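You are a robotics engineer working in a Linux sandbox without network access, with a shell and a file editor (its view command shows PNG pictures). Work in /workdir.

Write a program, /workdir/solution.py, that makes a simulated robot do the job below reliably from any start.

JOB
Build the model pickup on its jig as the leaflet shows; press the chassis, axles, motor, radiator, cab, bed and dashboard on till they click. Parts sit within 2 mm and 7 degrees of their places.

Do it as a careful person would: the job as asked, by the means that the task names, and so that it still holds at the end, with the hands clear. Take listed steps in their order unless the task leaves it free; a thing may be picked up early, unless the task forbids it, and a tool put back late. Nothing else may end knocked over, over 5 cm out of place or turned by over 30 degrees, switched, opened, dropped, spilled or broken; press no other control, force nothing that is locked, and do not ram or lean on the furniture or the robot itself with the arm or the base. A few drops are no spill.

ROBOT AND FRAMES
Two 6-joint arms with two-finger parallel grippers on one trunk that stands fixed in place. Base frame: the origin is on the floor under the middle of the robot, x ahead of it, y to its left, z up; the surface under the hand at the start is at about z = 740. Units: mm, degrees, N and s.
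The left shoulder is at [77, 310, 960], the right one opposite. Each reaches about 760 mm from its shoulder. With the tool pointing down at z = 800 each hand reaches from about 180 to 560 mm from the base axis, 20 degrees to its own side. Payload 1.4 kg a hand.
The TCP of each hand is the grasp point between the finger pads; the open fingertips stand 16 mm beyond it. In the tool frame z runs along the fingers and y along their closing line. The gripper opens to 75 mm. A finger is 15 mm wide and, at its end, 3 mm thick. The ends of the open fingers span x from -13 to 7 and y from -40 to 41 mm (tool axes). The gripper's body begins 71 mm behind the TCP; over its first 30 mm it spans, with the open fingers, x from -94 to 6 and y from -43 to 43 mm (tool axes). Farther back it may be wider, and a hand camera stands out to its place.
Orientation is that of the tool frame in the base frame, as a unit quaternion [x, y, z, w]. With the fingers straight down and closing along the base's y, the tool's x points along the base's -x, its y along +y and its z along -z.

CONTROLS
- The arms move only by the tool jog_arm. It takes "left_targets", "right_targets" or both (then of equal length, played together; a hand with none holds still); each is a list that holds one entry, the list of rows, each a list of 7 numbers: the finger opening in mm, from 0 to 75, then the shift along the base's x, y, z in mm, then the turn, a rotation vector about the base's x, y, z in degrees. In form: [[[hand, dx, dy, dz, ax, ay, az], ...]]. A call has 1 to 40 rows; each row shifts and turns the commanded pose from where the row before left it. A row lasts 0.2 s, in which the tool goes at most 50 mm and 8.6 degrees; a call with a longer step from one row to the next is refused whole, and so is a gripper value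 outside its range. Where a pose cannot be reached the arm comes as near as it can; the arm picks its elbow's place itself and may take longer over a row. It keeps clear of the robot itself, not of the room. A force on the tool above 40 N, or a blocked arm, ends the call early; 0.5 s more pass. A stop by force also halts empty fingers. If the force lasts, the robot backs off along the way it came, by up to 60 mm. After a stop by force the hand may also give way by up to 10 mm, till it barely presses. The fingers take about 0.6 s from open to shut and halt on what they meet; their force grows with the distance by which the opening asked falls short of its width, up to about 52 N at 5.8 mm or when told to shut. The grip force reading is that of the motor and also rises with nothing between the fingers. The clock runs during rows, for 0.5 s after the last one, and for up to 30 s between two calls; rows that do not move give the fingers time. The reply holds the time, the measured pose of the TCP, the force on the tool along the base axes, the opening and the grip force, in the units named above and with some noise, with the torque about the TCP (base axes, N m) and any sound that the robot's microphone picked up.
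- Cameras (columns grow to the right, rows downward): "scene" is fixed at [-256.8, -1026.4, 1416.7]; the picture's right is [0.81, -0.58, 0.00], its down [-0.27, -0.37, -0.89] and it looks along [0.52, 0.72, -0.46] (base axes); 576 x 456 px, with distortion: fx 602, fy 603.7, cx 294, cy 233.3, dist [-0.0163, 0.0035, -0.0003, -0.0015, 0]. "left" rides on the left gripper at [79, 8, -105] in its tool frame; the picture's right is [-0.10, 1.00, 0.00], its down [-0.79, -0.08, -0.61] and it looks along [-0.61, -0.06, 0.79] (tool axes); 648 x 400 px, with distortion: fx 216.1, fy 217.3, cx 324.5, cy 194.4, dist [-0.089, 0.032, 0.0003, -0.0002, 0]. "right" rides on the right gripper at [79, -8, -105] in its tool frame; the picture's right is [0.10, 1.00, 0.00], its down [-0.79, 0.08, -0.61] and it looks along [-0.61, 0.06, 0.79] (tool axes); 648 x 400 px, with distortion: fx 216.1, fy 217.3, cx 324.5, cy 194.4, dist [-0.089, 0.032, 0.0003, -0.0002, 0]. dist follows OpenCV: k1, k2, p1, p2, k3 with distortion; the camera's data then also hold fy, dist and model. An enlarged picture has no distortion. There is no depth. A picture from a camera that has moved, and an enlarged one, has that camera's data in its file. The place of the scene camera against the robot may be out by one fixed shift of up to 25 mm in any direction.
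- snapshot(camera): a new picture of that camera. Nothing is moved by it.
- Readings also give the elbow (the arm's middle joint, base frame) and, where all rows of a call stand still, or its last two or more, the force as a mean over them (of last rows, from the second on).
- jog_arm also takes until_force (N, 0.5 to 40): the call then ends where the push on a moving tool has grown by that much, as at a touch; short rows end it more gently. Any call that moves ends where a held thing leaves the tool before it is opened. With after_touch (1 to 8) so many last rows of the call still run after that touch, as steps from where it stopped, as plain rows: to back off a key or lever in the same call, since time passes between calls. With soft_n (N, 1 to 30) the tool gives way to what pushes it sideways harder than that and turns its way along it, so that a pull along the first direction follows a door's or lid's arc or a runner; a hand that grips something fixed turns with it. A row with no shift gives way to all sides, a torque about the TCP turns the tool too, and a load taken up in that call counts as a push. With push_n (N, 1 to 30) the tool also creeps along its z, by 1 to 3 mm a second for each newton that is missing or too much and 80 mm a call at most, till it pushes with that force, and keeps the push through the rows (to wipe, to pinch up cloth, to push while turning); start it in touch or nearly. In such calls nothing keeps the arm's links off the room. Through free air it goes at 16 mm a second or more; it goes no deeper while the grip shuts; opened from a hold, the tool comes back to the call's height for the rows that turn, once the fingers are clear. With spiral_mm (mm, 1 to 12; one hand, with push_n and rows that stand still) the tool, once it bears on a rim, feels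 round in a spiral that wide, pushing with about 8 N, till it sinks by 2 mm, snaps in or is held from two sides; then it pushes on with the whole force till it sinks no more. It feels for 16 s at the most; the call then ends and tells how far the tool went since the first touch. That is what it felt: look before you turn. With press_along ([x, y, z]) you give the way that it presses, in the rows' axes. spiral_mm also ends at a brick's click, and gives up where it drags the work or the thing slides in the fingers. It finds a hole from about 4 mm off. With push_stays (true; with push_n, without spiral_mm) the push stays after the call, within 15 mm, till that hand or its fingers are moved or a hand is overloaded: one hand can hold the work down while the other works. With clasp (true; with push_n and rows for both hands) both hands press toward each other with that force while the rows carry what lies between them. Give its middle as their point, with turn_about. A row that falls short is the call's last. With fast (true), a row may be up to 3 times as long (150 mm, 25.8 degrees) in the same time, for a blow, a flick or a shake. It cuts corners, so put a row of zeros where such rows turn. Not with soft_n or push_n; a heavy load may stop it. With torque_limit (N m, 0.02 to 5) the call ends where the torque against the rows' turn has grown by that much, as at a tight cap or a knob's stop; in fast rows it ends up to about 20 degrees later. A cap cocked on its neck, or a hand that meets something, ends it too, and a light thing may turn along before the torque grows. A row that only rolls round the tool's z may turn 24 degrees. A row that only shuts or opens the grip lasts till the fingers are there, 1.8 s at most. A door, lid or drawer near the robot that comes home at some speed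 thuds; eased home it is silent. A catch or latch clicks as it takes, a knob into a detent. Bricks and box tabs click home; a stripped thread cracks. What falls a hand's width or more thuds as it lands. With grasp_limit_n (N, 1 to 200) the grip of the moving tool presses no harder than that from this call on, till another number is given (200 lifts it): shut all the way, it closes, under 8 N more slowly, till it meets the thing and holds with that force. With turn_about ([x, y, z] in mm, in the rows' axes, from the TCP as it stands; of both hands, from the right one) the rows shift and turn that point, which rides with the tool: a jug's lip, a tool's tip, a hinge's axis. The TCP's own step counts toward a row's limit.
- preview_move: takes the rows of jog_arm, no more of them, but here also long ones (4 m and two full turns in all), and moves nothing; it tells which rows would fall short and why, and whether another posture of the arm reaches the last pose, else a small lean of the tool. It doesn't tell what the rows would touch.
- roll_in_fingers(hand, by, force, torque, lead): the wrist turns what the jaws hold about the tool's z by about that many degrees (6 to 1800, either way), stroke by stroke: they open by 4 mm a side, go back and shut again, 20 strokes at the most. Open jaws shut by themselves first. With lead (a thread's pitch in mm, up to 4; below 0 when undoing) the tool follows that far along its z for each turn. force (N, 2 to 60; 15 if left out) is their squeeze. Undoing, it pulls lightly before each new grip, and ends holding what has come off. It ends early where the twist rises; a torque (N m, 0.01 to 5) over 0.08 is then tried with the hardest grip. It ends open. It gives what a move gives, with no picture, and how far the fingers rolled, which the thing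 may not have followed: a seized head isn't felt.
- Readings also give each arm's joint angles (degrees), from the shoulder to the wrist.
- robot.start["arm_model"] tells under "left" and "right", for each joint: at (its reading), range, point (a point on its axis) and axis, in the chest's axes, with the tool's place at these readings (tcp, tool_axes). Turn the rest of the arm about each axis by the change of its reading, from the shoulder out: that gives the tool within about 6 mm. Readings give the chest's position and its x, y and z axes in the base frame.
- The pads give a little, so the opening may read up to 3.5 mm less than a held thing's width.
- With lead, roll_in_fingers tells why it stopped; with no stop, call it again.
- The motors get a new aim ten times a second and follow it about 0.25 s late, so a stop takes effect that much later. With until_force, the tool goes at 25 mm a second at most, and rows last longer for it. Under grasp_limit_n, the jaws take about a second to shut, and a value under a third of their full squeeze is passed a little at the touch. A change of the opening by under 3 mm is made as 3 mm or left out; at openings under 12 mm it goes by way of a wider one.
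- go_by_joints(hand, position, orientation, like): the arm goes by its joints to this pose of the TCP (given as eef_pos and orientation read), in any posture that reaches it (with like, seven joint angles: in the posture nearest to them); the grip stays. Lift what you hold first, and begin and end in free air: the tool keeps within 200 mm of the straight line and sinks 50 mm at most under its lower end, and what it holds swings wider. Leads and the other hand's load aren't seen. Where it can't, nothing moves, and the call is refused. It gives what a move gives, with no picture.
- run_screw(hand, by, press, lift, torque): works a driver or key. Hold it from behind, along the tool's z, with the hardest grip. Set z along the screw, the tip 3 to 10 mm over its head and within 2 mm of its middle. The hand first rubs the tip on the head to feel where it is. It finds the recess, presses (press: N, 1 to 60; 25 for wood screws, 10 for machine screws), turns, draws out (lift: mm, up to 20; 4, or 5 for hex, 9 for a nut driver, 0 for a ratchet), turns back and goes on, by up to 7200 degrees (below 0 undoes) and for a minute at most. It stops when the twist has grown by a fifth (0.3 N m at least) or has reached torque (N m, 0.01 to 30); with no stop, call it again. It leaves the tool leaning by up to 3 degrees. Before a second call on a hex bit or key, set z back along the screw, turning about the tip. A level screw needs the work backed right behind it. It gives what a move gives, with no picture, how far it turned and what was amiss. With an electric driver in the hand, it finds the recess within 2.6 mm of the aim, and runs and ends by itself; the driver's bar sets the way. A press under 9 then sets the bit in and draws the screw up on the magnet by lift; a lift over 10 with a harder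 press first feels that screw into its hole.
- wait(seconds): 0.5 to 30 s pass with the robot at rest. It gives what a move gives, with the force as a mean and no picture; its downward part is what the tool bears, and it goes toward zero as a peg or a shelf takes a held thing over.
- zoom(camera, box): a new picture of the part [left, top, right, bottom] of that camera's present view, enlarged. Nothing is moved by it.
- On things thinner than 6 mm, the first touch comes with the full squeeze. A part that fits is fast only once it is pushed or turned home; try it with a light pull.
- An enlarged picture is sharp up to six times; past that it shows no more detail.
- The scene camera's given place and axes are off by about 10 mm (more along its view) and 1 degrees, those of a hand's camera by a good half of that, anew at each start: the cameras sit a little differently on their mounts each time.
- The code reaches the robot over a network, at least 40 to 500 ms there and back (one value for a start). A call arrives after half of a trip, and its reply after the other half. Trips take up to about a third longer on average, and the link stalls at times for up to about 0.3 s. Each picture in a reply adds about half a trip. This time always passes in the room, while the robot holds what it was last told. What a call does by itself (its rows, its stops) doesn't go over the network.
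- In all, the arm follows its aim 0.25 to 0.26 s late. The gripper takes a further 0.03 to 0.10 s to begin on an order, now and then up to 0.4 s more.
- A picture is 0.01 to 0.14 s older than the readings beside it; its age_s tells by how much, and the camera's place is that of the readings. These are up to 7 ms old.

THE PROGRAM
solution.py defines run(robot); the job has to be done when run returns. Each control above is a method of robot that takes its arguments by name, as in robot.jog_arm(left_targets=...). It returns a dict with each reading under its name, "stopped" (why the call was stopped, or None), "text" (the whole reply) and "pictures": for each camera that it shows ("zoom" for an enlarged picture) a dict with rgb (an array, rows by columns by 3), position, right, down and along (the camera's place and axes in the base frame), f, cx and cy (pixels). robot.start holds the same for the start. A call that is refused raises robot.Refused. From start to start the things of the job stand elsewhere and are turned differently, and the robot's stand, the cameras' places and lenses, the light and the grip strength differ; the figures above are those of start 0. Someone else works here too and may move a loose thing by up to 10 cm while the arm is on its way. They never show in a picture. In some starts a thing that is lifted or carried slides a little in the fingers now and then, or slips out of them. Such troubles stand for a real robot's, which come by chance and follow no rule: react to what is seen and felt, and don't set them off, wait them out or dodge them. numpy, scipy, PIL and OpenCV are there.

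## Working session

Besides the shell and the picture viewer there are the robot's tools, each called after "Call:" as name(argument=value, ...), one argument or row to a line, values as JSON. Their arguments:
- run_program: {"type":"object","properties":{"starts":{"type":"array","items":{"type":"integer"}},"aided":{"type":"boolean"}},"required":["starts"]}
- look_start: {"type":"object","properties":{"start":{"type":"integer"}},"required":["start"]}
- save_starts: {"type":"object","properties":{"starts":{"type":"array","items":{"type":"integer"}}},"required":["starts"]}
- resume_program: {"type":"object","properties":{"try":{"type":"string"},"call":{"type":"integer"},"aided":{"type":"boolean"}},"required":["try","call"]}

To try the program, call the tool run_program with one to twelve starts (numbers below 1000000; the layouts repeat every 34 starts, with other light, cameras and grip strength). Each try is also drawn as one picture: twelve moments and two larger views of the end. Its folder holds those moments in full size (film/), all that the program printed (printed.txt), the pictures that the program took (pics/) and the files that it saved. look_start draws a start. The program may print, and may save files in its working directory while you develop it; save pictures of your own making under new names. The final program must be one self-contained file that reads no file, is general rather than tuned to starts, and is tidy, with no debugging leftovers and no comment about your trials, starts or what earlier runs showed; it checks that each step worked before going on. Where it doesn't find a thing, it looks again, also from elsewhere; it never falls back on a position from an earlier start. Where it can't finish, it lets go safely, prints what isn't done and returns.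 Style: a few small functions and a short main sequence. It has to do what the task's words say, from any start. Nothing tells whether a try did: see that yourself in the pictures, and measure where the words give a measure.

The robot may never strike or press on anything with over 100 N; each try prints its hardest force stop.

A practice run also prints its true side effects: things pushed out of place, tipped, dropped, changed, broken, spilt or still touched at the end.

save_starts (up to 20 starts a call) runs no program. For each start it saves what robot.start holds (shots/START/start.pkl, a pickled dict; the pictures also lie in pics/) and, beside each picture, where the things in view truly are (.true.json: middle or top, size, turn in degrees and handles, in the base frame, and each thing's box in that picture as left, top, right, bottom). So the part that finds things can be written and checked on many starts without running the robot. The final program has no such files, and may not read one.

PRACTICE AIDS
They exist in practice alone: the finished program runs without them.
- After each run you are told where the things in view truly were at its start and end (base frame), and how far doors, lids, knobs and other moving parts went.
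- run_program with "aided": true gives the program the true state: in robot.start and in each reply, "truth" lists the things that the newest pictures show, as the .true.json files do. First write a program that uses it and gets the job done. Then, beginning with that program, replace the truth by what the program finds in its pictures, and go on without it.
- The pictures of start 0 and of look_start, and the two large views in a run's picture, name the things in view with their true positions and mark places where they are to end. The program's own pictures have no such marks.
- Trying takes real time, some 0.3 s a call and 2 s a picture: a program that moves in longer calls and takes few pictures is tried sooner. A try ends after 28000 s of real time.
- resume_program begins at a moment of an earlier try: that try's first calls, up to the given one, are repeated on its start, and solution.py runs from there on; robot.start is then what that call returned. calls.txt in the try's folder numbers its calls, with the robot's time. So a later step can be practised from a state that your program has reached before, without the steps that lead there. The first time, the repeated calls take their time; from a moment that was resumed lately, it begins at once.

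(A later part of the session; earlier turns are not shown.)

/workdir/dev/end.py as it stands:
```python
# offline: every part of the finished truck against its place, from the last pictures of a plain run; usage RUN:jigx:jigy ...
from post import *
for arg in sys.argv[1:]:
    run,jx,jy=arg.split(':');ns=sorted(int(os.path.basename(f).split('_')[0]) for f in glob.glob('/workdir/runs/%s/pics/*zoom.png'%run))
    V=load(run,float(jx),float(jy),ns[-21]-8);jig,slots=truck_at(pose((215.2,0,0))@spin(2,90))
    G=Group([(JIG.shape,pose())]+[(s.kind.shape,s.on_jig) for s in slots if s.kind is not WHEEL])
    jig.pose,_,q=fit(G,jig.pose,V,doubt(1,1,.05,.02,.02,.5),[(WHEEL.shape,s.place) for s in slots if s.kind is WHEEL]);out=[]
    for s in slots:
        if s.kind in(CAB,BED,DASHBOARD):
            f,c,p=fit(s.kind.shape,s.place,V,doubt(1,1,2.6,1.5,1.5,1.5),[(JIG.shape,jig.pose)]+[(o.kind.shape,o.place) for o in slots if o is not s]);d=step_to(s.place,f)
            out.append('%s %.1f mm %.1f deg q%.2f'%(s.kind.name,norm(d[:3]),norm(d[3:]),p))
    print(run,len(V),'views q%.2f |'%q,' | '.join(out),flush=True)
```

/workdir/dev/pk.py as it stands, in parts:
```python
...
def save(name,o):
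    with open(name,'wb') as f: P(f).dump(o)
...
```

Call:
run_program(
  starts=[95,65,66,67,68,71],
)

```text
start 95: the program ran to its end; ended at 2496 s after 1681 calls; force stops 0; side effects: none; picture: runs/071_start95/film.png
truly, at the start (base frame, mm): chrome truck bumper middle [321.0, 262.0, 754.0], turned 26.0 degrees; whitewall wheel middle [434.0, 211.0, 773.0], turned -90.0 degrees; whitewall wheel middle [480.0, 211.0, 773.0], turned -90.0 degrees; chrome truck bumper middle [356.0, 75.0, 754.0], turned -84.0 degrees; whitewall wheel middle [526.0, 211.0, 773.0], turned -90.0 degrees; whitewall wheel middle [572.0, 211.0, 773.0], turned -90.0 degrees; tan bucket seat middle [276.0, -277.0, 760.0], turned -180.0 degrees; tan bucket seat middle [476.0, -224.0, 763.0], turned 38.0 degrees; chrome windshield middle [408.0, -359.0, 761.0], turned -61.0 degrees; chrome roll bar middle [407.0, -416.0, 769.0], turned 32.0 degrees; white fuel tank middle [337.0, -443.0, 760.0], turned 132.0 degrees; black chassis middle [373.0, -90.0, 754.0], turned -90.0 degrees; gray axle middle [543.0, 85.0, 751.0], turned -90.0 degrees; gray axle middle [543.0, 137.0, 751.0], turned -90.0 degrees; yellow truck motor middle [296.0, -45.0, 765.0], turned -176.0 degrees; chrome radiator shell middle [305.0, 133.0, 753.0], turned -158.0 degrees
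truly, at the end (base frame, mm): chrome truck bumper middle [503.0, -208.0, 796.0], turned 90.0 degrees; whitewall wheel middle [461.0, -178.0, 793.0], turned -91.0 degrees; whitewall wheel middle [461.0, 8.0, 793.0], turned -90.0 degrees; chrome truck bumper middle [503.0, 29.0, 796.0], turned -90.0 degrees; whitewall wheel middle [546.0, 8.0, 793.0], turned -90.0 degrees; whitewall wheel middle [545.0, -178.0, 793.0], turned -90.0 degrees; tan bucket seat middle [516.0, -118.0, 815.0], turned -90.0 degrees; tan bucket seat middle [490.0, -118.0, 815.0], turned -91.0 degrees; chrome windshield middle [503.0, -79.0, 842.0], turned -90.0 degrees; chrome roll bar middle [504.0, -151.0, 828.0], turned -90.0 degrees; white fuel tank middle [503.0, -180.0, 818.0], turned 90.0 degrees; black chassis middle [503.0, -90.0, 786.0], turned -90.0 degrees; gray axle middle [503.0, 8.0, 793.0], turned -90.0 degrees; gray axle middle [503.0, -178.0, 793.0], turned 90.0 degrees; yellow truck motor middle [503.0, -43.0, 807.0], turned -90.0 degrees; chrome radiator shell middle [503.0, -9.0, 809.0], turned -89.0 degrees
The pickup is built.

start 65: the program ran to its end; ended at 3225 s after 2143 calls; force stops 0; side effects: none; picture: runs/071_start65/film.png
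truly, at the start (base frame, mm): chrome truck bumper middle [415.0, 333.0, 752.0], turned -128.0 degrees; whitewall wheel middle [384.0, 261.0, 773.0], turned -90.0 degrees; whitewall wheel middle [430.0, 261.0, 773.0], turned -90.0 degrees; chrome truck bumper middle [434.0, 91.0, 754.0], turned 103.0 degrees; whitewall wheel middle [476.0, 261.0, 773.0], turned -90.0 degrees; whitewall wheel middle [522.0, 261.0, 773.0], turned -90.0 degrees; tan bucket seat middle [311.0, -270.0, 763.0], turned -166.0 degrees; tan bucket seat middle [413.0, -186.0, 763.0], turned -46.0 degrees; chrome windshield middle [243.0, -230.0, 761.0], turned 2.0 degrees; chrome roll bar middle [275.0, -382.0, 769.0], turned -178.0 degrees; white fuel tank middle [302.0, -322.0, 760.0], turned 155.0 degrees; black chassis middle [323.0, -40.0, 754.0], turned -90.0 degrees; gray axle middle [293.0, 111.0, 751.0], turned 88.0 degrees; gray axle middle [283.0, 169.0, 751.0], turned -101.0 degrees; yellow truck motor middle [520.0, 164.0, 765.0], turned -101.0 degrees; chrome radiator shell middle [237.0, -65.0, 753.0], turned 155.0 degrees
truly, at the end (base frame, mm): chrome truck bumper middle [453.0, -158.0, 796.0], turned 90.0 degrees; whitewall wheel middle [411.0, -128.0, 793.0], turned -90.0 degrees; whitewall wheel middle [411.0, 58.0, 793.0], turned -91.0 degrees; chrome truck bumper middle [454.0, 79.0, 796.0], turned -90.0 degrees; whitewall wheel middle [496.0, 58.0, 793.0], turned -91.0 degrees; whitewall wheel middle [495.0, -128.0, 793.0], turned -90.0 degrees; tan bucket seat middle [467.0, -69.0, 815.0], turned -90.0 degrees; tan bucket seat middle [440.0, -69.0, 815.0], turned -90.0 degrees; chrome windshield middle [453.0, -29.0, 842.0], turned -90.0 degrees; chrome roll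 bar middle [453.0, -101.0, 828.0], turned -90.0 degrees; white fuel tank middle [453.0, -130.0, 818.0], turned -90.0 degrees; black chassis middle [453.0, -40.0, 786.0], turned -90.0 degrees; gray axle middle [454.0, 58.0, 793.0], turned 89.0 degrees; yellow truck motor middle [453.0, 7.0, 807.0], turned -90.0 degrees; chrome radiator shell middle [453.0, 41.0, 809.0], turned -90.0 degrees; red truck cab middle [453.0, -53.0, 805.0], turned -90.0 degrees
radiator: it has not stayed as it was set down
The pickup is built.

start 66: the program ran to its end; ended at 2518 s after 2115 calls; force stops 0; side effects: none; picture: runs/071_start66/film.png
truly, at the start (base frame, mm): chrome truck bumper middle [229.0, 331.0, 750.0], turned 178.0 degrees; whitewall wheel middle [384.0, 361.0, 773.0], turned -90.0 degrees; whitewall wheel middle [430.0, 361.0, 773.0], turned -90.0 degrees; chrome truck bumper middle [296.0, 330.0, 754.0], turned -90.0 degrees; whitewall wheel middle [476.0, 361.0, 773.0], turned -90.0 degrees; whitewall wheel middle [522.0, 361.0, 773.0], turned -90.0 degrees; tan bucket seat middle [447.0, -138.0, 763.0], turned 83.0 degrees; tan bucket seat middle [543.0, -12.0, 763.0], turned 175.0 degrees; chrome windshield middle [403.0, -127.0, 761.0], turned 30.0 degrees; chrome roll bar middle [595.0, -236.0, 769.0], turned -10.0 degrees; white fuel tank middle [382.0, -229.0, 760.0], turned -7.0 degrees; black chassis middle [323.0, 60.0, 754.0], turned -90.0 degrees; gray axle middle [546.0, 199.0, 751.0], turned 174.0 degrees; gray axle middle [620.0, 303.0, 751.0], turned 83.0 degrees; yellow truck motor middle [340.0, 237.0, 765.0], turned -51.0 degrees; chrome radiator shell middle [268.0, 11.0, 753.0], turned 30.0 degrees
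truly, at the end (base frame, mm): chrome truck bumper middle [454.0, -59.0, 796.0], turned 90.0 degrees; whitewall wheel middle [412.0, -28.0, 793.0], turned -90.0 degrees; whitewall wheel middle [411.0, 158.0, 793.0], turned -90.0 degrees; chrome truck bumper middle [453.0, 179.0, 796.0], turned -90.0 degrees; whitewall wheel middle [496.0, 158.0, 793.0], turned -90.0 degrees; whitewall wheel middle [496.0, -28.0, 793.0], turned -90.0 degrees; tan bucket seat middle [467.0, 31.0, 815.0], turned -90.0 degrees; tan bucket seat middle [440.0, 31.0, 815.0], turned -91.0 degrees; chrome windshield middle [454.0, 71.0, 842.0], turned 90.0 degrees; chrome roll bar middle [453.0, -1.0, 828.0], turned 90.0 degrees; white fuel tank middle [454.0, -30.0, 818.0], turned 90.0 degrees; black chassis middle [454.0, 60.0, 786.0], turned -90.0 degrees; gray axle middle [453.0, 158.0, 793.0], turned 90.0 degrees; gray axle middle [454.0, -28.0, 793.0], turned 90.0 degrees; yellow truck motor middle [454.0, 107.0, 807.0], turned -90.0 degrees; chrome radiator shell middle [453.0, 141.0, 809.0], turned -90.0 degrees
The pickup is built.

start 67: the program ran to its end; ended at 2491 s after 1804 calls; force stops 0; side effects: none; picture: runs/071_start67/film.png
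truly, at the start (base frame, mm): chrome truck bumper middle [456.0, 264.0, 754.0], turned -75.0 degrees; whitewall wheel middle [434.0, 211.0, 773.0], turned -90.0 degrees; whitewall wheel middle [480.0, 211.0, 773.0], turned -90.0 degrees; chrome truck bumper middle [577.0, 116.0, 754.0], turned 89.0 degrees; whitewall wheel middle [526.0, 211.0, 773.0], turned -90.0 degrees; whitewall wheel middle [572.0, 211.0, 773.0], turned -90.0 degrees; tan bucket seat middle [422.0, -272.0, 763.0], turned -137.0 degrees; tan bucket seat middle [563.0, -178.0, 763.0], turned 93.0 degrees; chrome windshield middle [361.0, -327.0, 761.0], turned 82.0 degrees; chrome roll bar middle [329.0, -444.0, 769.0], turned 61.0 degrees; white fuel tank middle [526.0, -433.0, 760.0], turned -161.0 degrees; black chassis middle [351.0, -90.0, 754.0], turned 58.0 degrees; gray axle middle [543.0, 85.0, 751.0], turned -90.0 degrees; gray axle middle [559.0, 42.0, 751.0], turned 98.0 degrees; yellow truck motor middle [458.0, 142.0, 765.0], turned 109.0 degrees; chrome radiator shell middle [322.0, 128.0, 753.0], turned 111.0 degrees
truly, at the end (base frame, mm): chrome truck bumper middle [504.0, -208.0, 796.0], turned 90.0 degrees; whitewall wheel middle [461.0, -178.0, 793.0], turned -90.0 degrees; whitewall wheel middle [460.0, 8.0, 793.0], turned -90.0 degrees; chrome truck bumper middle [502.0, 29.0, 796.0], turned -90.0 degrees; whitewall wheel middle [545.0, 8.0, 793.0], turned -90.0 degrees; whitewall wheel middle [546.0, -178.0, 793.0], turned 90.0 degrees; tan bucket seat middle [489.0, -119.0, 815.0], turned -90.0 degrees; tan bucket seat middle [517.0, -119.0, 815.0], turned -90.0 degrees; chrome windshield middle [503.0, -79.0, 842.0], turned 90.0 degrees; chrome roll bar middle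 [504.0, -151.0, 828.0], turned -90.0 degrees; white fuel tank middle [503.0, -180.0, 818.0], turned -90.0 degrees; black chassis middle [503.0, -90.0, 786.0], turned -90.0 degrees; gray axle middle [503.0, 8.0, 793.0], turned -90.0 degrees; gray axle middle [503.0, -178.0, 793.0], turned -90.0 degrees; yellow truck motor middle [503.0, -43.0, 807.0], turned -90.0 degrees; chrome radiator shell middle [503.0, -9.0, 809.0], turned -90.0 degrees
The pickup is built.

start 68: the program ran to its end; ended at 2017 s after 1383 calls; force stops 0; side effects: none; picture: runs/071_start68/film.png
truly, at the start (base frame, mm): chrome truck bumper middle [252.0, 267.0, 754.0], turned 123.0 degrees; whitewall wheel middle [384.0, 211.0, 773.0], turned -90.0 degrees; whitewall wheel middle [430.0, 211.0, 773.0], turned -90.0 degrees; chrome truck bumper middle [351.0, 57.0, 754.0], turned -95.0 degrees; whitewall wheel middle [476.0, 211.0, 773.0], turned -90.0 degrees; whitewall wheel middle [522.0, 211.0, 773.0], turned -90.0 degrees; tan bucket seat middle [250.0, -171.0, 763.0], turned 83.0 degrees; tan bucket seat middle [225.0, -242.0, 761.0], turned 5.0 degrees; chrome windshield middle [392.0, -349.0, 761.0], turned -52.0 degrees; chrome roll bar middle [419.0, -437.0, 769.0], turned 158.0 degrees; white fuel tank middle [340.0, -468.0, 756.0], turned 118.0 degrees; black chassis middle [323.0, -90.0, 754.0], turned -90.0 degrees; gray axle middle [438.0, 101.0, 751.0], turned 175.0 degrees; gray axle middle [615.0, 180.0, 751.0], turned -95.0 degrees; yellow truck motor middle [272.0, 164.0, 765.0], turned -49.0 degrees; chrome radiator shell middle [248.0, -68.0, 753.0], turned -121.0 degrees
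truly, at the end (base frame, mm): chrome truck bumper middle [453.0, -208.0, 796.0], turned 89.0 degrees; whitewall wheel middle [411.0, -178.0, 793.0], turned -90.0 degrees; whitewall wheel middle [410.0, 8.0, 793.0], turned -89.0 degrees; chrome truck bumper middle [453.0, 29.0, 796.0], turned -90.0 degrees; whitewall wheel middle [495.0, 8.0, 793.0], turned -90.0 degrees; whitewall wheel middle [495.0, -178.0, 793.0], turned -90.0 degrees; tan bucket seat middle [440.0, -118.0, 815.0], turned -90.0 degrees; tan bucket seat middle [467.0, -119.0, 815.0], turned -90.0 degrees; chrome windshield middle [453.0, -79.0, 842.0], turned 89.0 degrees; chrome roll bar middle [454.0, -151.0, 828.0], turned -90.0 degrees; white fuel tank middle [453.0, -180.0, 818.0], turned -90.0 degrees; black chassis middle [453.0, -90.0, 786.0], turned -90.0 degrees; gray axle middle [453.0, 8.0, 793.0], turned -90.0 degrees; gray axle middle [453.0, -178.0, 793.0], turned -90.0 degrees; yellow truck motor middle [453.0, -43.0, 807.0], turned -90.0 degrees; chrome radiator shell middle [453.0, -9.0, 809.0], turned -89.0 degrees
The pickup is built.

start 71: the program ran to its end; ended at 2602 s after 1907 calls; force stops 0; side effects: none; picture: runs/071_start71/film.png
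truly, at the start (base frame, mm): chrome truck bumper middle [327.0, 228.0, 754.0], turned -76.0 degrees; whitewall wheel middle [434.0, 211.0, 773.0], turned -90.0 degrees; whitewall wheel middle [480.0, 211.0, 773.0], turned -90.0 degrees; chrome truck bumper middle [336.0, 148.0, 754.0], turned -112.0 degrees; whitewall wheel middle [526.0, 211.0, 773.0], turned -90.0 degrees; whitewall wheel middle [572.0, 211.0, 773.0], turned -90.0 degrees; tan bucket seat middle [478.0, -353.0, 763.0], turned -17.0 degrees; tan bucket seat middle [430.0, -196.0, 763.0], turned 121.0 degrees; chrome windshield middle [346.0, -266.0, 761.0], turned -108.0 degrees; chrome roll bar middle [541.0, -418.0, 769.0], turned -3.0 degrees; white fuel tank middle [629.0, -398.0, 760.0], turned 100.0 degrees; black chassis middle [290.0, -42.0, 754.0], turned -90.0 degrees; gray axle middle [604.0, 157.0, 751.0], turned -89.0 degrees; gray axle middle [572.0, 9.0, 751.0], turned 2.0 degrees; yellow truck motor middle [395.0, -127.0, 765.0], turned -103.0 degrees; chrome radiator shell middle [390.0, 13.0, 753.0], turned -25.0 degrees
truly, at the end (base frame, mm): chrome truck bumper middle [503.0, -209.0, 796.0], turned 89.0 degrees; whitewall wheel middle [461.0, -178.0, 793.0], turned -90.0 degrees; whitewall wheel middle [461.0, 8.0, 793.0], turned -91.0 degrees; chrome truck bumper middle [503.0, 28.0, 796.0], turned -90.0 degrees; whitewall wheel middle [547.0, 8.0, 793.0], turned -90.0 degrees; whitewall wheel middle [546.0, -179.0, 793.0], turned 90.0 degrees; tan bucket seat middle [517.0, -119.0, 815.0], turned -90.0 degrees; tan bucket seat middle [490.0, -119.0, 815.0], turned -92.0 degrees; chrome windshield middle [503.0, -79.0, 842.0], turned -90.0 degrees; chrome roll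 bar middle [503.0, -151.0, 828.0], turned 90.0 degrees; white fuel tank middle [503.0, -180.0, 818.0], turned 90.0 degrees; black chassis middle [503.0, -90.0, 786.0], turned -90.0 degrees; gray axle middle [503.0, -178.0, 793.0], turned 90.0 degrees; gray axle middle [503.0, 8.0, 793.0], turned 90.0 degrees; yellow truck motor middle [503.0, -43.0, 807.0], turned -90.0 degrees; chrome radiator shell middle [503.0, -9.0, 809.0], turned -90.0 degrees
The pickup is built.
```

```bash
cd /workdir; md5sum solution.py; cd dev; export OMP_NUM_THREADS=1 OPENBLAS_NUM_THREADS=1; timeout 200 python end.py 071_start95:503:-90 071_start65:453:-40 071_start66:453:60 071_start67:503:-90 071_start68:453:-90 071_start71:503:-90 2>&1 | cut -c1-220 | tail -12; n=$(ls ../runs/071_start71/pics | grep zoom.png | cut -d_ -f1 | sort -n | tail -45 | head -1); timeout 120 python post.py 071_start71 503 -90 $((n-8)) 2>&1 | grep "^wheel\|^truck" | cut -c1-200
```

```text
375b8be9f0a0f287f9a20b525c766317  solution.py
071_start95 23 views q0.64 | cab 0.2 mm 0.2 deg q0.72 | dashboard 1.8 mm 1.5 deg q0.51 | bed 0.3 mm 0.4 deg q0.73
071_start65 23 views q0.63 | cab 0.6 mm 0.1 deg q0.68 | dashboard 0.9 mm 1.2 deg q0.56 | bed 0.4 mm 0.3 deg q0.69
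071_start66 23 views q0.59 | cab 0.7 mm 0.5 deg q0.64 | dashboard 0.9 mm 1.0 deg q0.57 | bed 0.4 mm 0.3 deg q0.69
071_start67 22 views q0.60 | cab 0.4 mm 0.6 deg q0.70 | dashboard 0.5 mm 1.0 deg q0.52 | bed 0.3 mm 0.3 deg q0.68
071_start68 22 views q0.62 | cab 0.2 mm 0.3 deg q0.68 | dashboard 0.7 mm 1.3 deg q0.49 | bed 0.4 mm 0.3 deg q0.70
071_start71 21 views q0.64 | cab 0.3 mm 0.2 deg q0.70 | dashboard 0.4 mm 1.4 deg q0.51 | bed 0.3 mm 0.2 deg q0.74
truck [215.44   0.24  -0.01] [-0.03 -0.02 89.98] 0.6250097423141945
wheel 0 [173.44  98.26  47.35] all views proud 0.74 [-0.74  0.22  0.27 -0.3  -0.08 -0.9 ] q0.78
wheel 1 [257.44  98.24  47.39] all views proud 1.27 [ 1.27 -0.09  0.09  0.15  0.03  0.27] q0.77
wheel 2 [173.39 -87.74  47.38] all views proud -0.08 [ 0.08  0.15 -1.04 -0.21  0.38 -1.12] q0.69
wheel 3 [257.39 -87.76  47.43] all views proud 0.41 [ 0.41 -0.37 -0.42  0.87  0.25 -0.6 ] q0.76
```

Call:
run_program(
  starts=[72,73,74,75],
)

```text
start 72: the program ran to its end; ended at 2892 s after 1860 calls; force stops 0; side effects: none; picture: runs/072_start72/film.png
truly, at the start (base frame, mm): chrome truck bumper middle [264.0, 122.0, 748.0], turned 0.0 degrees; whitewall wheel middle [434.0, 211.0, 773.0], turned -90.0 degrees; whitewall wheel middle [480.0, 211.0, 773.0], turned -90.0 degrees; chrome truck bumper middle [433.0, 60.0, 754.0], turned -11.0 degrees; whitewall wheel middle [526.0, 211.0, 773.0], turned -90.0 degrees; whitewall wheel middle [572.0, 211.0, 773.0], turned -90.0 degrees; tan bucket seat middle [291.0, -63.0, 763.0], turned -129.0 degrees; tan bucket seat middle [357.0, -246.0, 763.0], turned 84.0 degrees; chrome windshield middle [453.0, -278.0, 761.0], turned -161.0 degrees; chrome roll bar middle [470.0,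 -470.0, 763.0], turned -127.0 degrees; white fuel tank middle [337.0, -463.0, 754.0], turned -79.0 degrees; black chassis middle [373.0, -90.0, 754.0], turned -90.0 degrees; gray axle middle [543.0, 85.0, 751.0], turned -90.0 degrees; gray axle middle [321.0, 57.0, 751.0], turned -88.0 degrees; yellow truck motor middle [451.0, 143.0, 765.0], turned -23.0 degrees; chrome radiator shell middle [365.0, 94.0, 753.0], turned -71.0 degrees
truly, at the end (base frame, mm): chrome truck bumper middle [503.0, -208.0, 796.0], turned 90.0 degrees; whitewall wheel middle [461.0, -177.0, 793.0], turned -91.0 degrees; whitewall wheel middle [461.0, 8.0, 793.0], turned -90.0 degrees; chrome truck bumper middle [503.0, 29.0, 796.0], turned -91.0 degrees; whitewall wheel middle [546.0, 8.0, 793.0], turned -53.0 degrees; whitewall wheel middle [545.0, -178.0, 793.0], turned 89.0 degrees; tan bucket seat middle [517.0, -119.0, 815.0], turned -90.0 degrees; tan bucket seat middle [490.0, -119.0, 815.0], turned -90.0 degrees; chrome windshield middle [503.0, -79.0, 842.0], turned 90.0 degrees; chrome roll bar middle [503.0, -151.0, 828.0], turned 90.0 degrees; white fuel tank middle [503.0, -180.0, 818.0], turned -90.0 degrees; black chassis middle [503.0, -90.0, 786.0], turned -90.0 degrees; gray axle middle [504.0, 8.0, 793.0], turned -90.0 degrees; gray axle middle [503.0, -178.0, 793.0], turned -91.0 degrees; yellow truck motor middle [503.0, -43.0, 807.0], turned -90.0 degrees; chrome radiator shell middle [504.0, -9.0, 809.0], turned -90.0 degrees
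chassis: the chassis slipped out of the fingers
seat: it is not in its place
The pickup is built.

start 73: the program ran to its end; ended at 2938 s after 1983 calls; force stops 0; side effects: none; picture: runs/072_start73/film.png
truly, at the start (base frame, mm): chrome truck bumper middle [297.0, 219.0, 754.0], turned -94.0 degrees; whitewall wheel middle [434.0, 211.0, 773.0], turned -90.0 degrees; whitewall wheel middle [480.0, 211.0, 773.0], turned -90.0 degrees; chrome truck bumper middle [303.0, 21.0, 754.0], turned -119.0 degrees; whitewall wheel middle [526.0, 211.0, 773.0], turned -90.0 degrees; whitewall wheel middle [572.0, 211.0, 773.0], turned -90.0 degrees; tan bucket seat middle [590.0, -181.0, 763.0], turned -88.0 degrees; tan bucket seat middle [434.0, -347.0, 763.0], turned -39.0 degrees; chrome windshield middle [289.0, -294.0, 761.0], turned 158.0 degrees; chrome roll bar middle [304.0, -435.0, 769.0], turned -2.0 degrees; white fuel tank middle [307.0, -372.0, 760.0], turned -105.0 degrees; black chassis middle [416.0, -121.0, 754.0], turned 85.0 degrees; gray axle middle [579.0, -40.0, 751.0], turned -168.0 degrees; gray axle middle [319.0, 142.0, 751.0], turned 89.0 degrees; yellow truck motor middle [559.0, 111.0, 765.0], turned 162.0 degrees; chrome radiator shell middle [370.0, 105.0, 753.0], turned 115.0 degrees
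truly, at the end (base frame, mm): chrome truck bumper middle [503.0, -208.0, 796.0], turned 91.0 degrees; whitewall wheel middle [461.0, -178.0, 793.0], turned -90.0 degrees; whitewall wheel middle [461.0, 8.0, 793.0], turned -90.0 degrees; chrome truck bumper middle [504.0, 28.0, 796.0], turned -90.0 degrees; whitewall wheel middle [546.0, 8.0, 793.0], turned -90.0 degrees; whitewall wheel middle [546.0, -178.0, 793.0], turned -90.0 degrees; tan bucket seat middle [490.0, -119.0, 815.0], turned -90.0 degrees; tan bucket seat middle [517.0, -119.0, 815.0], turned -90.0 degrees; chrome windshield middle [504.0, -79.0, 842.0], turned 90.0 degrees; chrome roll bar middle [503.0, -151.0, 828.0], turned 90.0 degrees; white fuel tank middle [503.0, -180.0, 818.0], turned 90.0 degrees; black chassis middle [504.0, -90.0, 786.0], turned -90.0 degrees; gray axle middle [504.0, 8.0, 793.0], turned 90.0 degrees; gray axle middle [504.0, -178.0, 793.0], turned 90.0 degrees; yellow truck motor middle [504.0, -43.0, 807.0], turned -90.0 degrees; chrome radiator shell middle [504.0, -9.0, 809.0], turned -89.0 degrees
axle: it does not go onto its pegs
The pickup is built.

start 74: the program ran to its end; ended at 2291 s after 1808 calls; force stops 0; side effects: none; picture: runs/072_start74/film.png
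truly, at the start (base frame, mm): chrome truck bumper middle [252.0, 392.0, 754.0], turned -173.0 degrees; whitewall wheel middle [384.0, 361.0, 773.0], turned -90.0 degrees; whitewall wheel middle [430.0, 361.0, 773.0], turned -90.0 degrees; chrome truck bumper middle [296.0, 330.0, 754.0], turned -90.0 degrees; whitewall wheel middle [476.0, 361.0, 773.0], turned -90.0 degrees; whitewall wheel middle [522.0, 361.0, 773.0], turned -90.0 degrees; tan bucket seat middle [375.0, 173.0, 763.0], turned -101.0 degrees; tan bucket seat middle [545.0, 126.0, 763.0], turned 114.0 degrees; chrome windshield middle [383.0, 70.0, 761.0], turned -30.0 degrees; chrome roll bar middle [453.0, -244.0, 769.0], turned 17.0 degrees; white fuel tank middle [598.0, -222.0, 760.0], turned -17.0 degrees; black chassis middle [323.0, 60.0, 754.0], turned -90.0 degrees; gray axle middle [505.0, 222.0, 751.0], turned -134.0 degrees; gray axle middle [393.0, 244.0, 751.0], turned -41.0 degrees; yellow truck motor middle [264.0, 173.0, 765.0], turned -86.0 degrees; chrome radiator shell middle [228.0, 79.0, 751.0], turned -162.0 degrees
truly, at the end (base frame, mm): chrome truck bumper middle [454.0, -58.0, 796.0], turned 90.0 degrees; whitewall wheel middle [411.0, -28.0, 793.0], turned -89.0 degrees; whitewall wheel middle [411.0, 158.0, 793.0], turned -90.0 degrees; chrome truck bumper middle [453.0, 179.0, 796.0], turned -90.0 degrees; whitewall wheel middle [495.0, 158.0, 793.0], turned -90.0 degrees; whitewall wheel middle [495.0, -27.0, 793.0], turned -89.0 degrees; tan bucket seat middle [466.0, 32.0, 815.0], turned -90.0 degrees; tan bucket seat middle [440.0, 32.0, 815.0], turned -90.0 degrees; chrome windshield middle [453.0, 71.0, 842.0], turned 90.0 degrees; chrome roll bar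 middle [453.0, -1.0, 828.0], turned 90.0 degrees; white fuel tank middle [454.0, -30.0, 818.0], turned 90.0 degrees; black chassis middle [453.0, 60.0, 786.0], turned -90.0 degrees; gray axle middle [453.0, 158.0, 793.0], turned -90.0 degrees; gray axle middle [453.0, -28.0, 793.0], turned -89.0 degrees; yellow truck motor middle [453.0, 107.0, 807.0], turned -90.0 degrees; chrome radiator shell middle [453.0, 141.0, 809.0], turned -90.0 degrees
The pickup is built.

start 75: the program ran to its end; ended at 2158 s after 1620 calls; force stops 0; side effects: none; picture: runs/072_start75/film.png
truly, at the start (base frame, mm): chrome truck bumper middle [325.0, 237.0, 751.0], turned 12.0 degrees; whitewall wheel middle [484.0, 261.0, 773.0], turned -90.0 degrees; whitewall wheel middle [530.0, 261.0, 773.0], turned -90.0 degrees; chrome truck bumper middle [350.0, 35.0, 754.0], turned 164.0 degrees; whitewall wheel middle [576.0, 261.0, 773.0], turned -90.0 degrees; whitewall wheel middle [622.0, 261.0, 773.0], turned -90.0 degrees; tan bucket seat middle [494.0, 1.0, 763.0], turned 91.0 degrees; tan bucket seat middle [588.0, -227.0, 763.0], turned -50.0 degrees; chrome windshield middle [309.0, -182.0, 743.0], turned -11.0 degrees; chrome roll bar middle [465.0, -343.0, 769.0], turned 151.0 degrees; white fuel tank middle [341.0, -362.0, 760.0], turned -34.0 degrees; black chassis middle [423.0, -40.0, 754.0], turned -90.0 degrees; gray axle middle [556.0, 121.0, 751.0], turned 85.0 degrees; gray axle middle [593.0, 199.0, 751.0], turned 105.0 degrees; yellow truck motor middle [478.0, 197.0, 765.0], turned 89.0 degrees; chrome radiator shell middle [434.0, 128.0, 753.0], turned -92.0 degrees
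truly, at the end (base frame, mm): chrome truck bumper middle [325.0, 237.0, 751.0], turned 12.0 degrees; whitewall wheel middle [510.0, -128.0, 793.0], turned -90.0 degrees; whitewall wheel middle [511.0, 57.0, 793.0], turned -90.0 degrees; chrome truck bumper middle [350.0, 35.0, 754.0], turned 164.0 degrees; whitewall wheel middle [596.0, 58.0, 793.0], turned -90.0 degrees; whitewall wheel middle [595.0, -128.0, 793.0], turned -90.0 degrees; tan bucket seat middle [566.0, -69.0, 815.0], turned -90.0 degrees; tan bucket seat middle [539.0, -69.0, 815.0], turned -90.0 degrees; chrome windshield middle [553.0, -29.0, 842.0], turned -90.0 degrees; chrome roll bar middle [465.0, -343.0, 769.0], turned 151.0 degrees; white fuel tank middle [341.0, -362.0, 760.0], turned -34.0 degrees; black chassis middle [553.0, -40.0, 786.0], turned -90.0 degrees; gray axle middle [553.0, 58.0, 793.0], turned 90.0 degrees; gray axle middle [553.0, -128.0, 793.0], turned 90.0 degrees; yellow truck motor middle [553.0, 7.0, 807.0], turned -89.0 degrees; chrome radiator shell middle [553.0, 41.0, 809.0], turned -90.0 degrees
chassis: it is no longer where it was
bed: the arm has no free way
bed: the arm has no free way
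bed: the arm has no free way
bed: the arm has no free way
bed: the arm has no free way
bed: the arm has no free way
bed: the arm has no free way
bed: the arm has no free way
Not built in: bed, tank, roll bar, bumper, bumper.
```

```bash
cd /workdir; md5sum solution.py; tail -45 runs/072_start75/calls.txt | awk '{printf "%s:%s:%s ", $1,$2,$4}'; echo; cd dev; export OMP_NUM_THREADS=1 OPENBLAS_NUM_THREADS=1; n=$(ls ../runs/072_start72/pics | grep zoom.png | cut -d_ -f1 | sort -n | tail -45 | head -1); timeout 70 python post.py 072_start72 503 -90 $((n-8)) 2>&1 | grep "^wheel\|^truck" | cut -c1-200
```

```text
375b8be9f0a0f287f9a20b525c766317  solution.py
1576:2109.6:snapshot 1577:2109.8:zoom 1578:2110.0:zoom 1579:2111.7:jog_arm 1580:2112.9:jog_arm 1581:2113.0:snapshot 1582:2114.7:jog_arm 1583:2115.9:jog_arm 1584:2118.7:jog_arm 1585:2120.1:jog_arm 1586:2121.7:jog_arm 1587:2123.3:jog_arm 1588:2125.0:jog_arm 1589:2126.7:jog_arm 1590:2127.7:jog_arm 1591:2127.8:snapshot 1592:2128.0:zoom 1593:2129.1:jog_arm 1594:2130.7:jog_arm 1595:2130.8:snapshot 1596:2131.1:zoom 1597:2131.4:zoom 1598:2134.7:jog_arm 1599:2135.5:go_by_joints 1600:2136.7:jog_arm 1601:2136.8:snapshot 1602:2137.1:zoom 1603:2140.0:jog_arm 1604:2140.1:snapshot 1605:2140.3:zoom 1606:2146.1:jog_arm 1607:2146.2:snapshot 1608:2147.3:wait 1609:2147.4:snapshot 1610:2147.6:zoom 1611:2149.9:snapshot 1612:2150.2:zoom 1613:2150.5:zoom 1614:2151.4:snapshot 1615:2151.6:zoom 1616:2151.9:zoom 1617:2152.8:snapshot 1618:2153.0:zoom 1619:2153.3:zoom 1620:2158.4:jog_arm 
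truck [215.57   0.43   0.11] [-0.08 -0.03 89.9 ] 0.6279855932528984
wheel 0 [173.68  98.53  47.41] all views proud 0.02 [-0.02 -0.03 -0.48  0.27 -0.07 -0.06] q0.75
wheel 1 [257.68  98.39  47.51] all views proud -0.13 [-0.13  0.15 -0.41  0.04  0.29 -0.54] q0.79
wheel 2 [173.37 -87.47  47.5 ] all views proud -0.07 [ 0.07  0.33 -0.3   0.69 -0.14 -0.92] q0.72
wheel 3 [257.37 -87.61  47.6 ] all views proud 0.29 [ 0.29 -0.32 -0.36 -0.16  0.18 -0.83] q0.76
```

View /workdir/runs/072_start75/film.png

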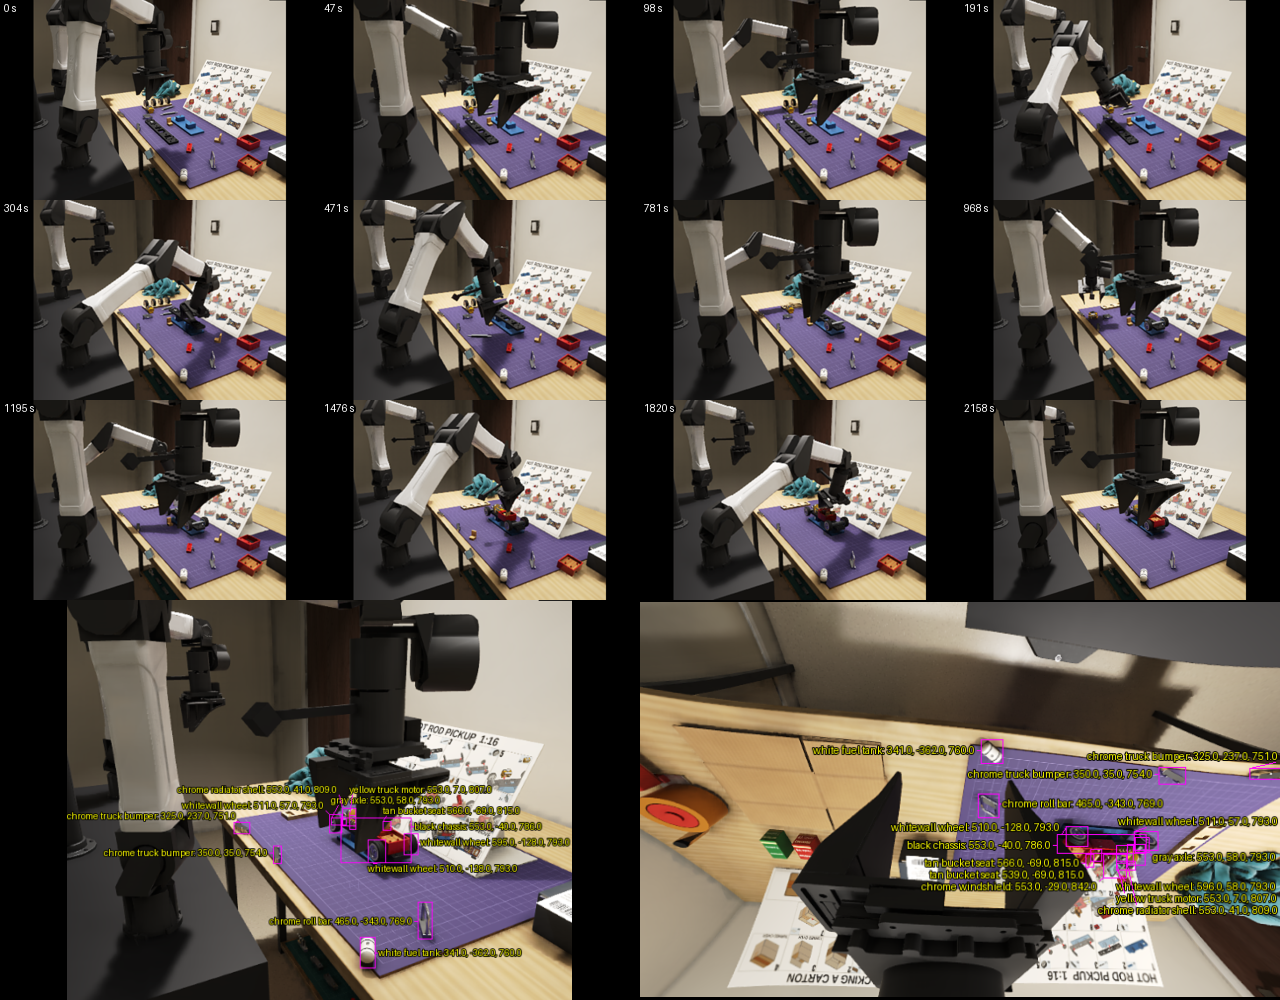

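```bash
cd /workdir; python - <<'E'
import glob,os
from PIL import Image,ImageDraw
N=lambda f:int(os.path.basename(f).split('_')[0])
fs=sorted(glob.glob('runs/072_start75/pics/*.png'),key=N)[-20:]
W,H=380,240
im=Image.new('RGB',(W*5,H*4))
for i,f in enumerate(fs):
    a=Image.open(f).convert('RGB').rotate(180);a.thumbnail((W,H));ImageDraw.Draw(a).text((4,4),os.path.basename(f),fill=(255,255,0));im.paste(a,((i%5)*W,(i//5)*H))
im.save('/tmp/e75.png')
E
cd dev; export OMP_NUM_THREADS=1 OPENBLAS_NUM_THREADS=1; timeout 100 python end.py 072_start72:503:-90 072_start73:503:-90 072_start74:453:60 2>&1 | cut -c1-200 | tail -5; cd ..; md5sum solution.py runs/072_start75/solution.py; grep -n "open(\|pickle\|import os" solution.py | head
```

```text
072_start72 22 views q0.63 | cab 0.3 mm 0.6 deg q0.69 | dashboard 0.6 mm 1.0 deg q0.55 | bed 0.3 mm 0.4 deg q0.73
072_start73 23 views q0.60 | cab 0.5 mm 0.7 deg q0.67 | dashboard 0.6 mm 0.2 deg q0.51 | bed 0.4 mm 0.4 deg q0.75
072_start74 22 views q0.60 | cab 0.3 mm 0.5 deg q0.72 | dashboard 1.2 mm 3.1 deg q0.62 | bed 0.4 mm 0.3 deg q0.69
375b8be9f0a0f287f9a20b525c766317  solution.py
375b8be9f0a0f287f9a20b525c766317  runs/072_start75/solution.py
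```

View /tmp/e75.png

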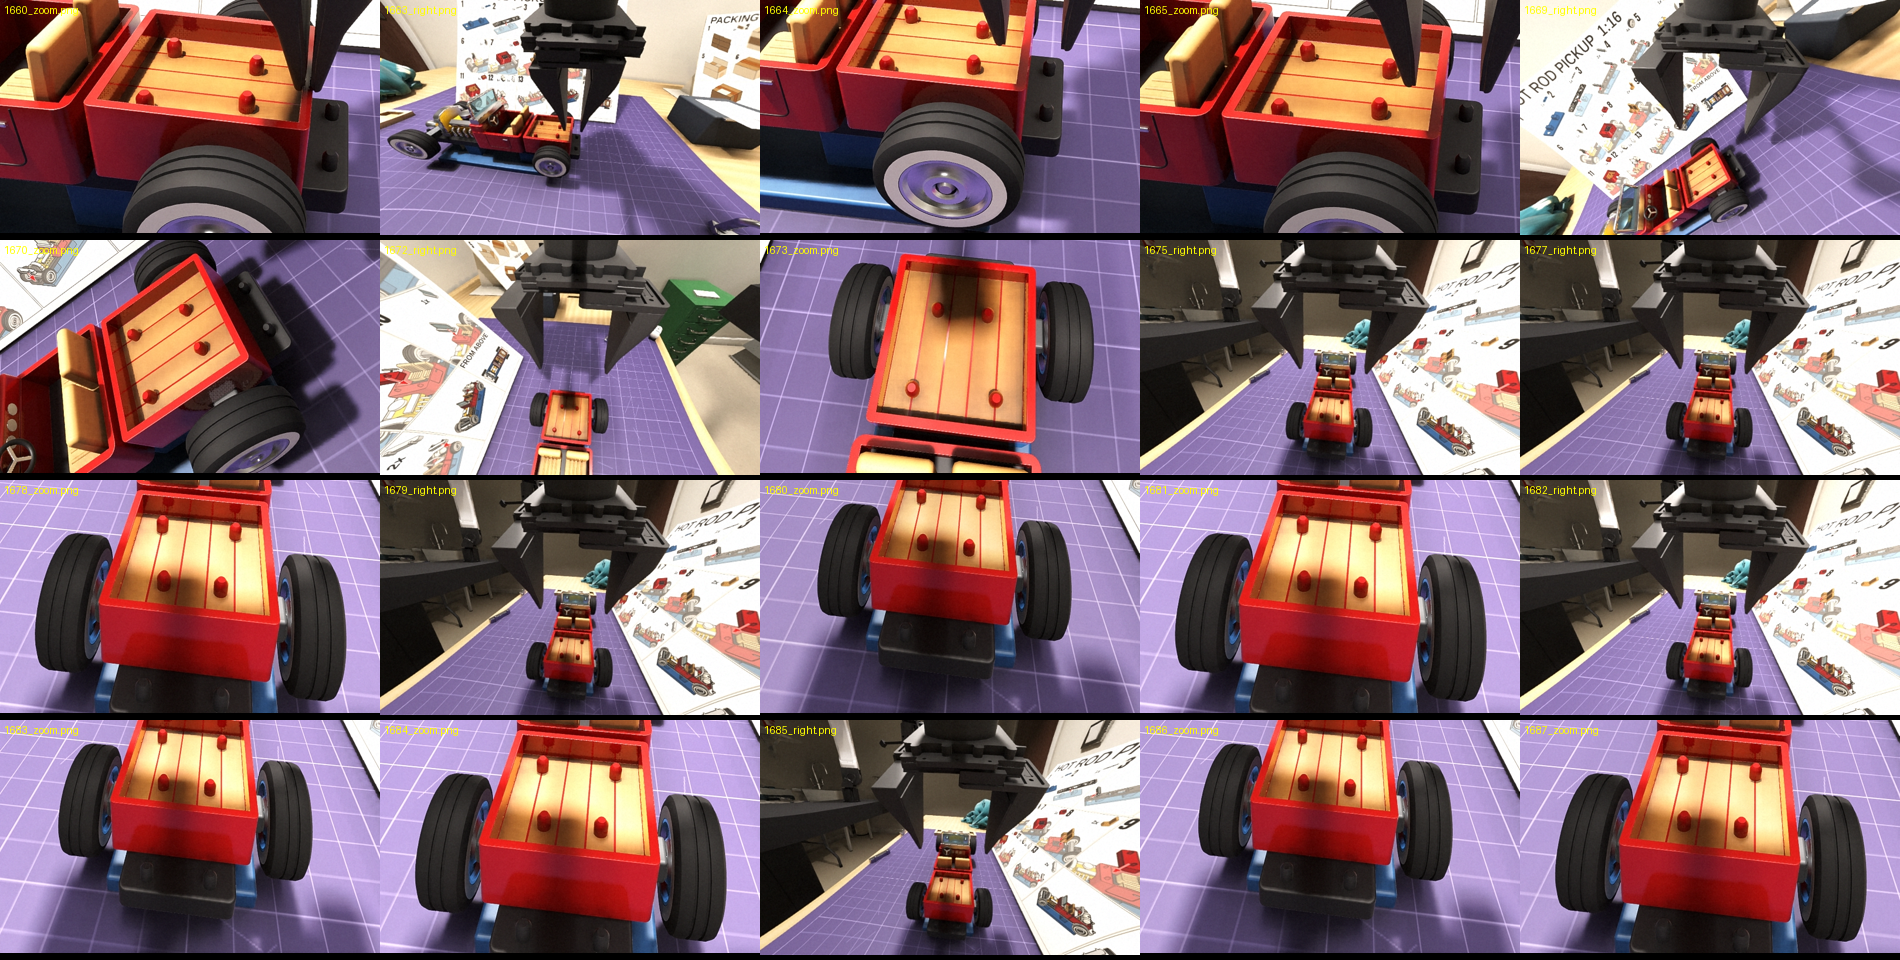

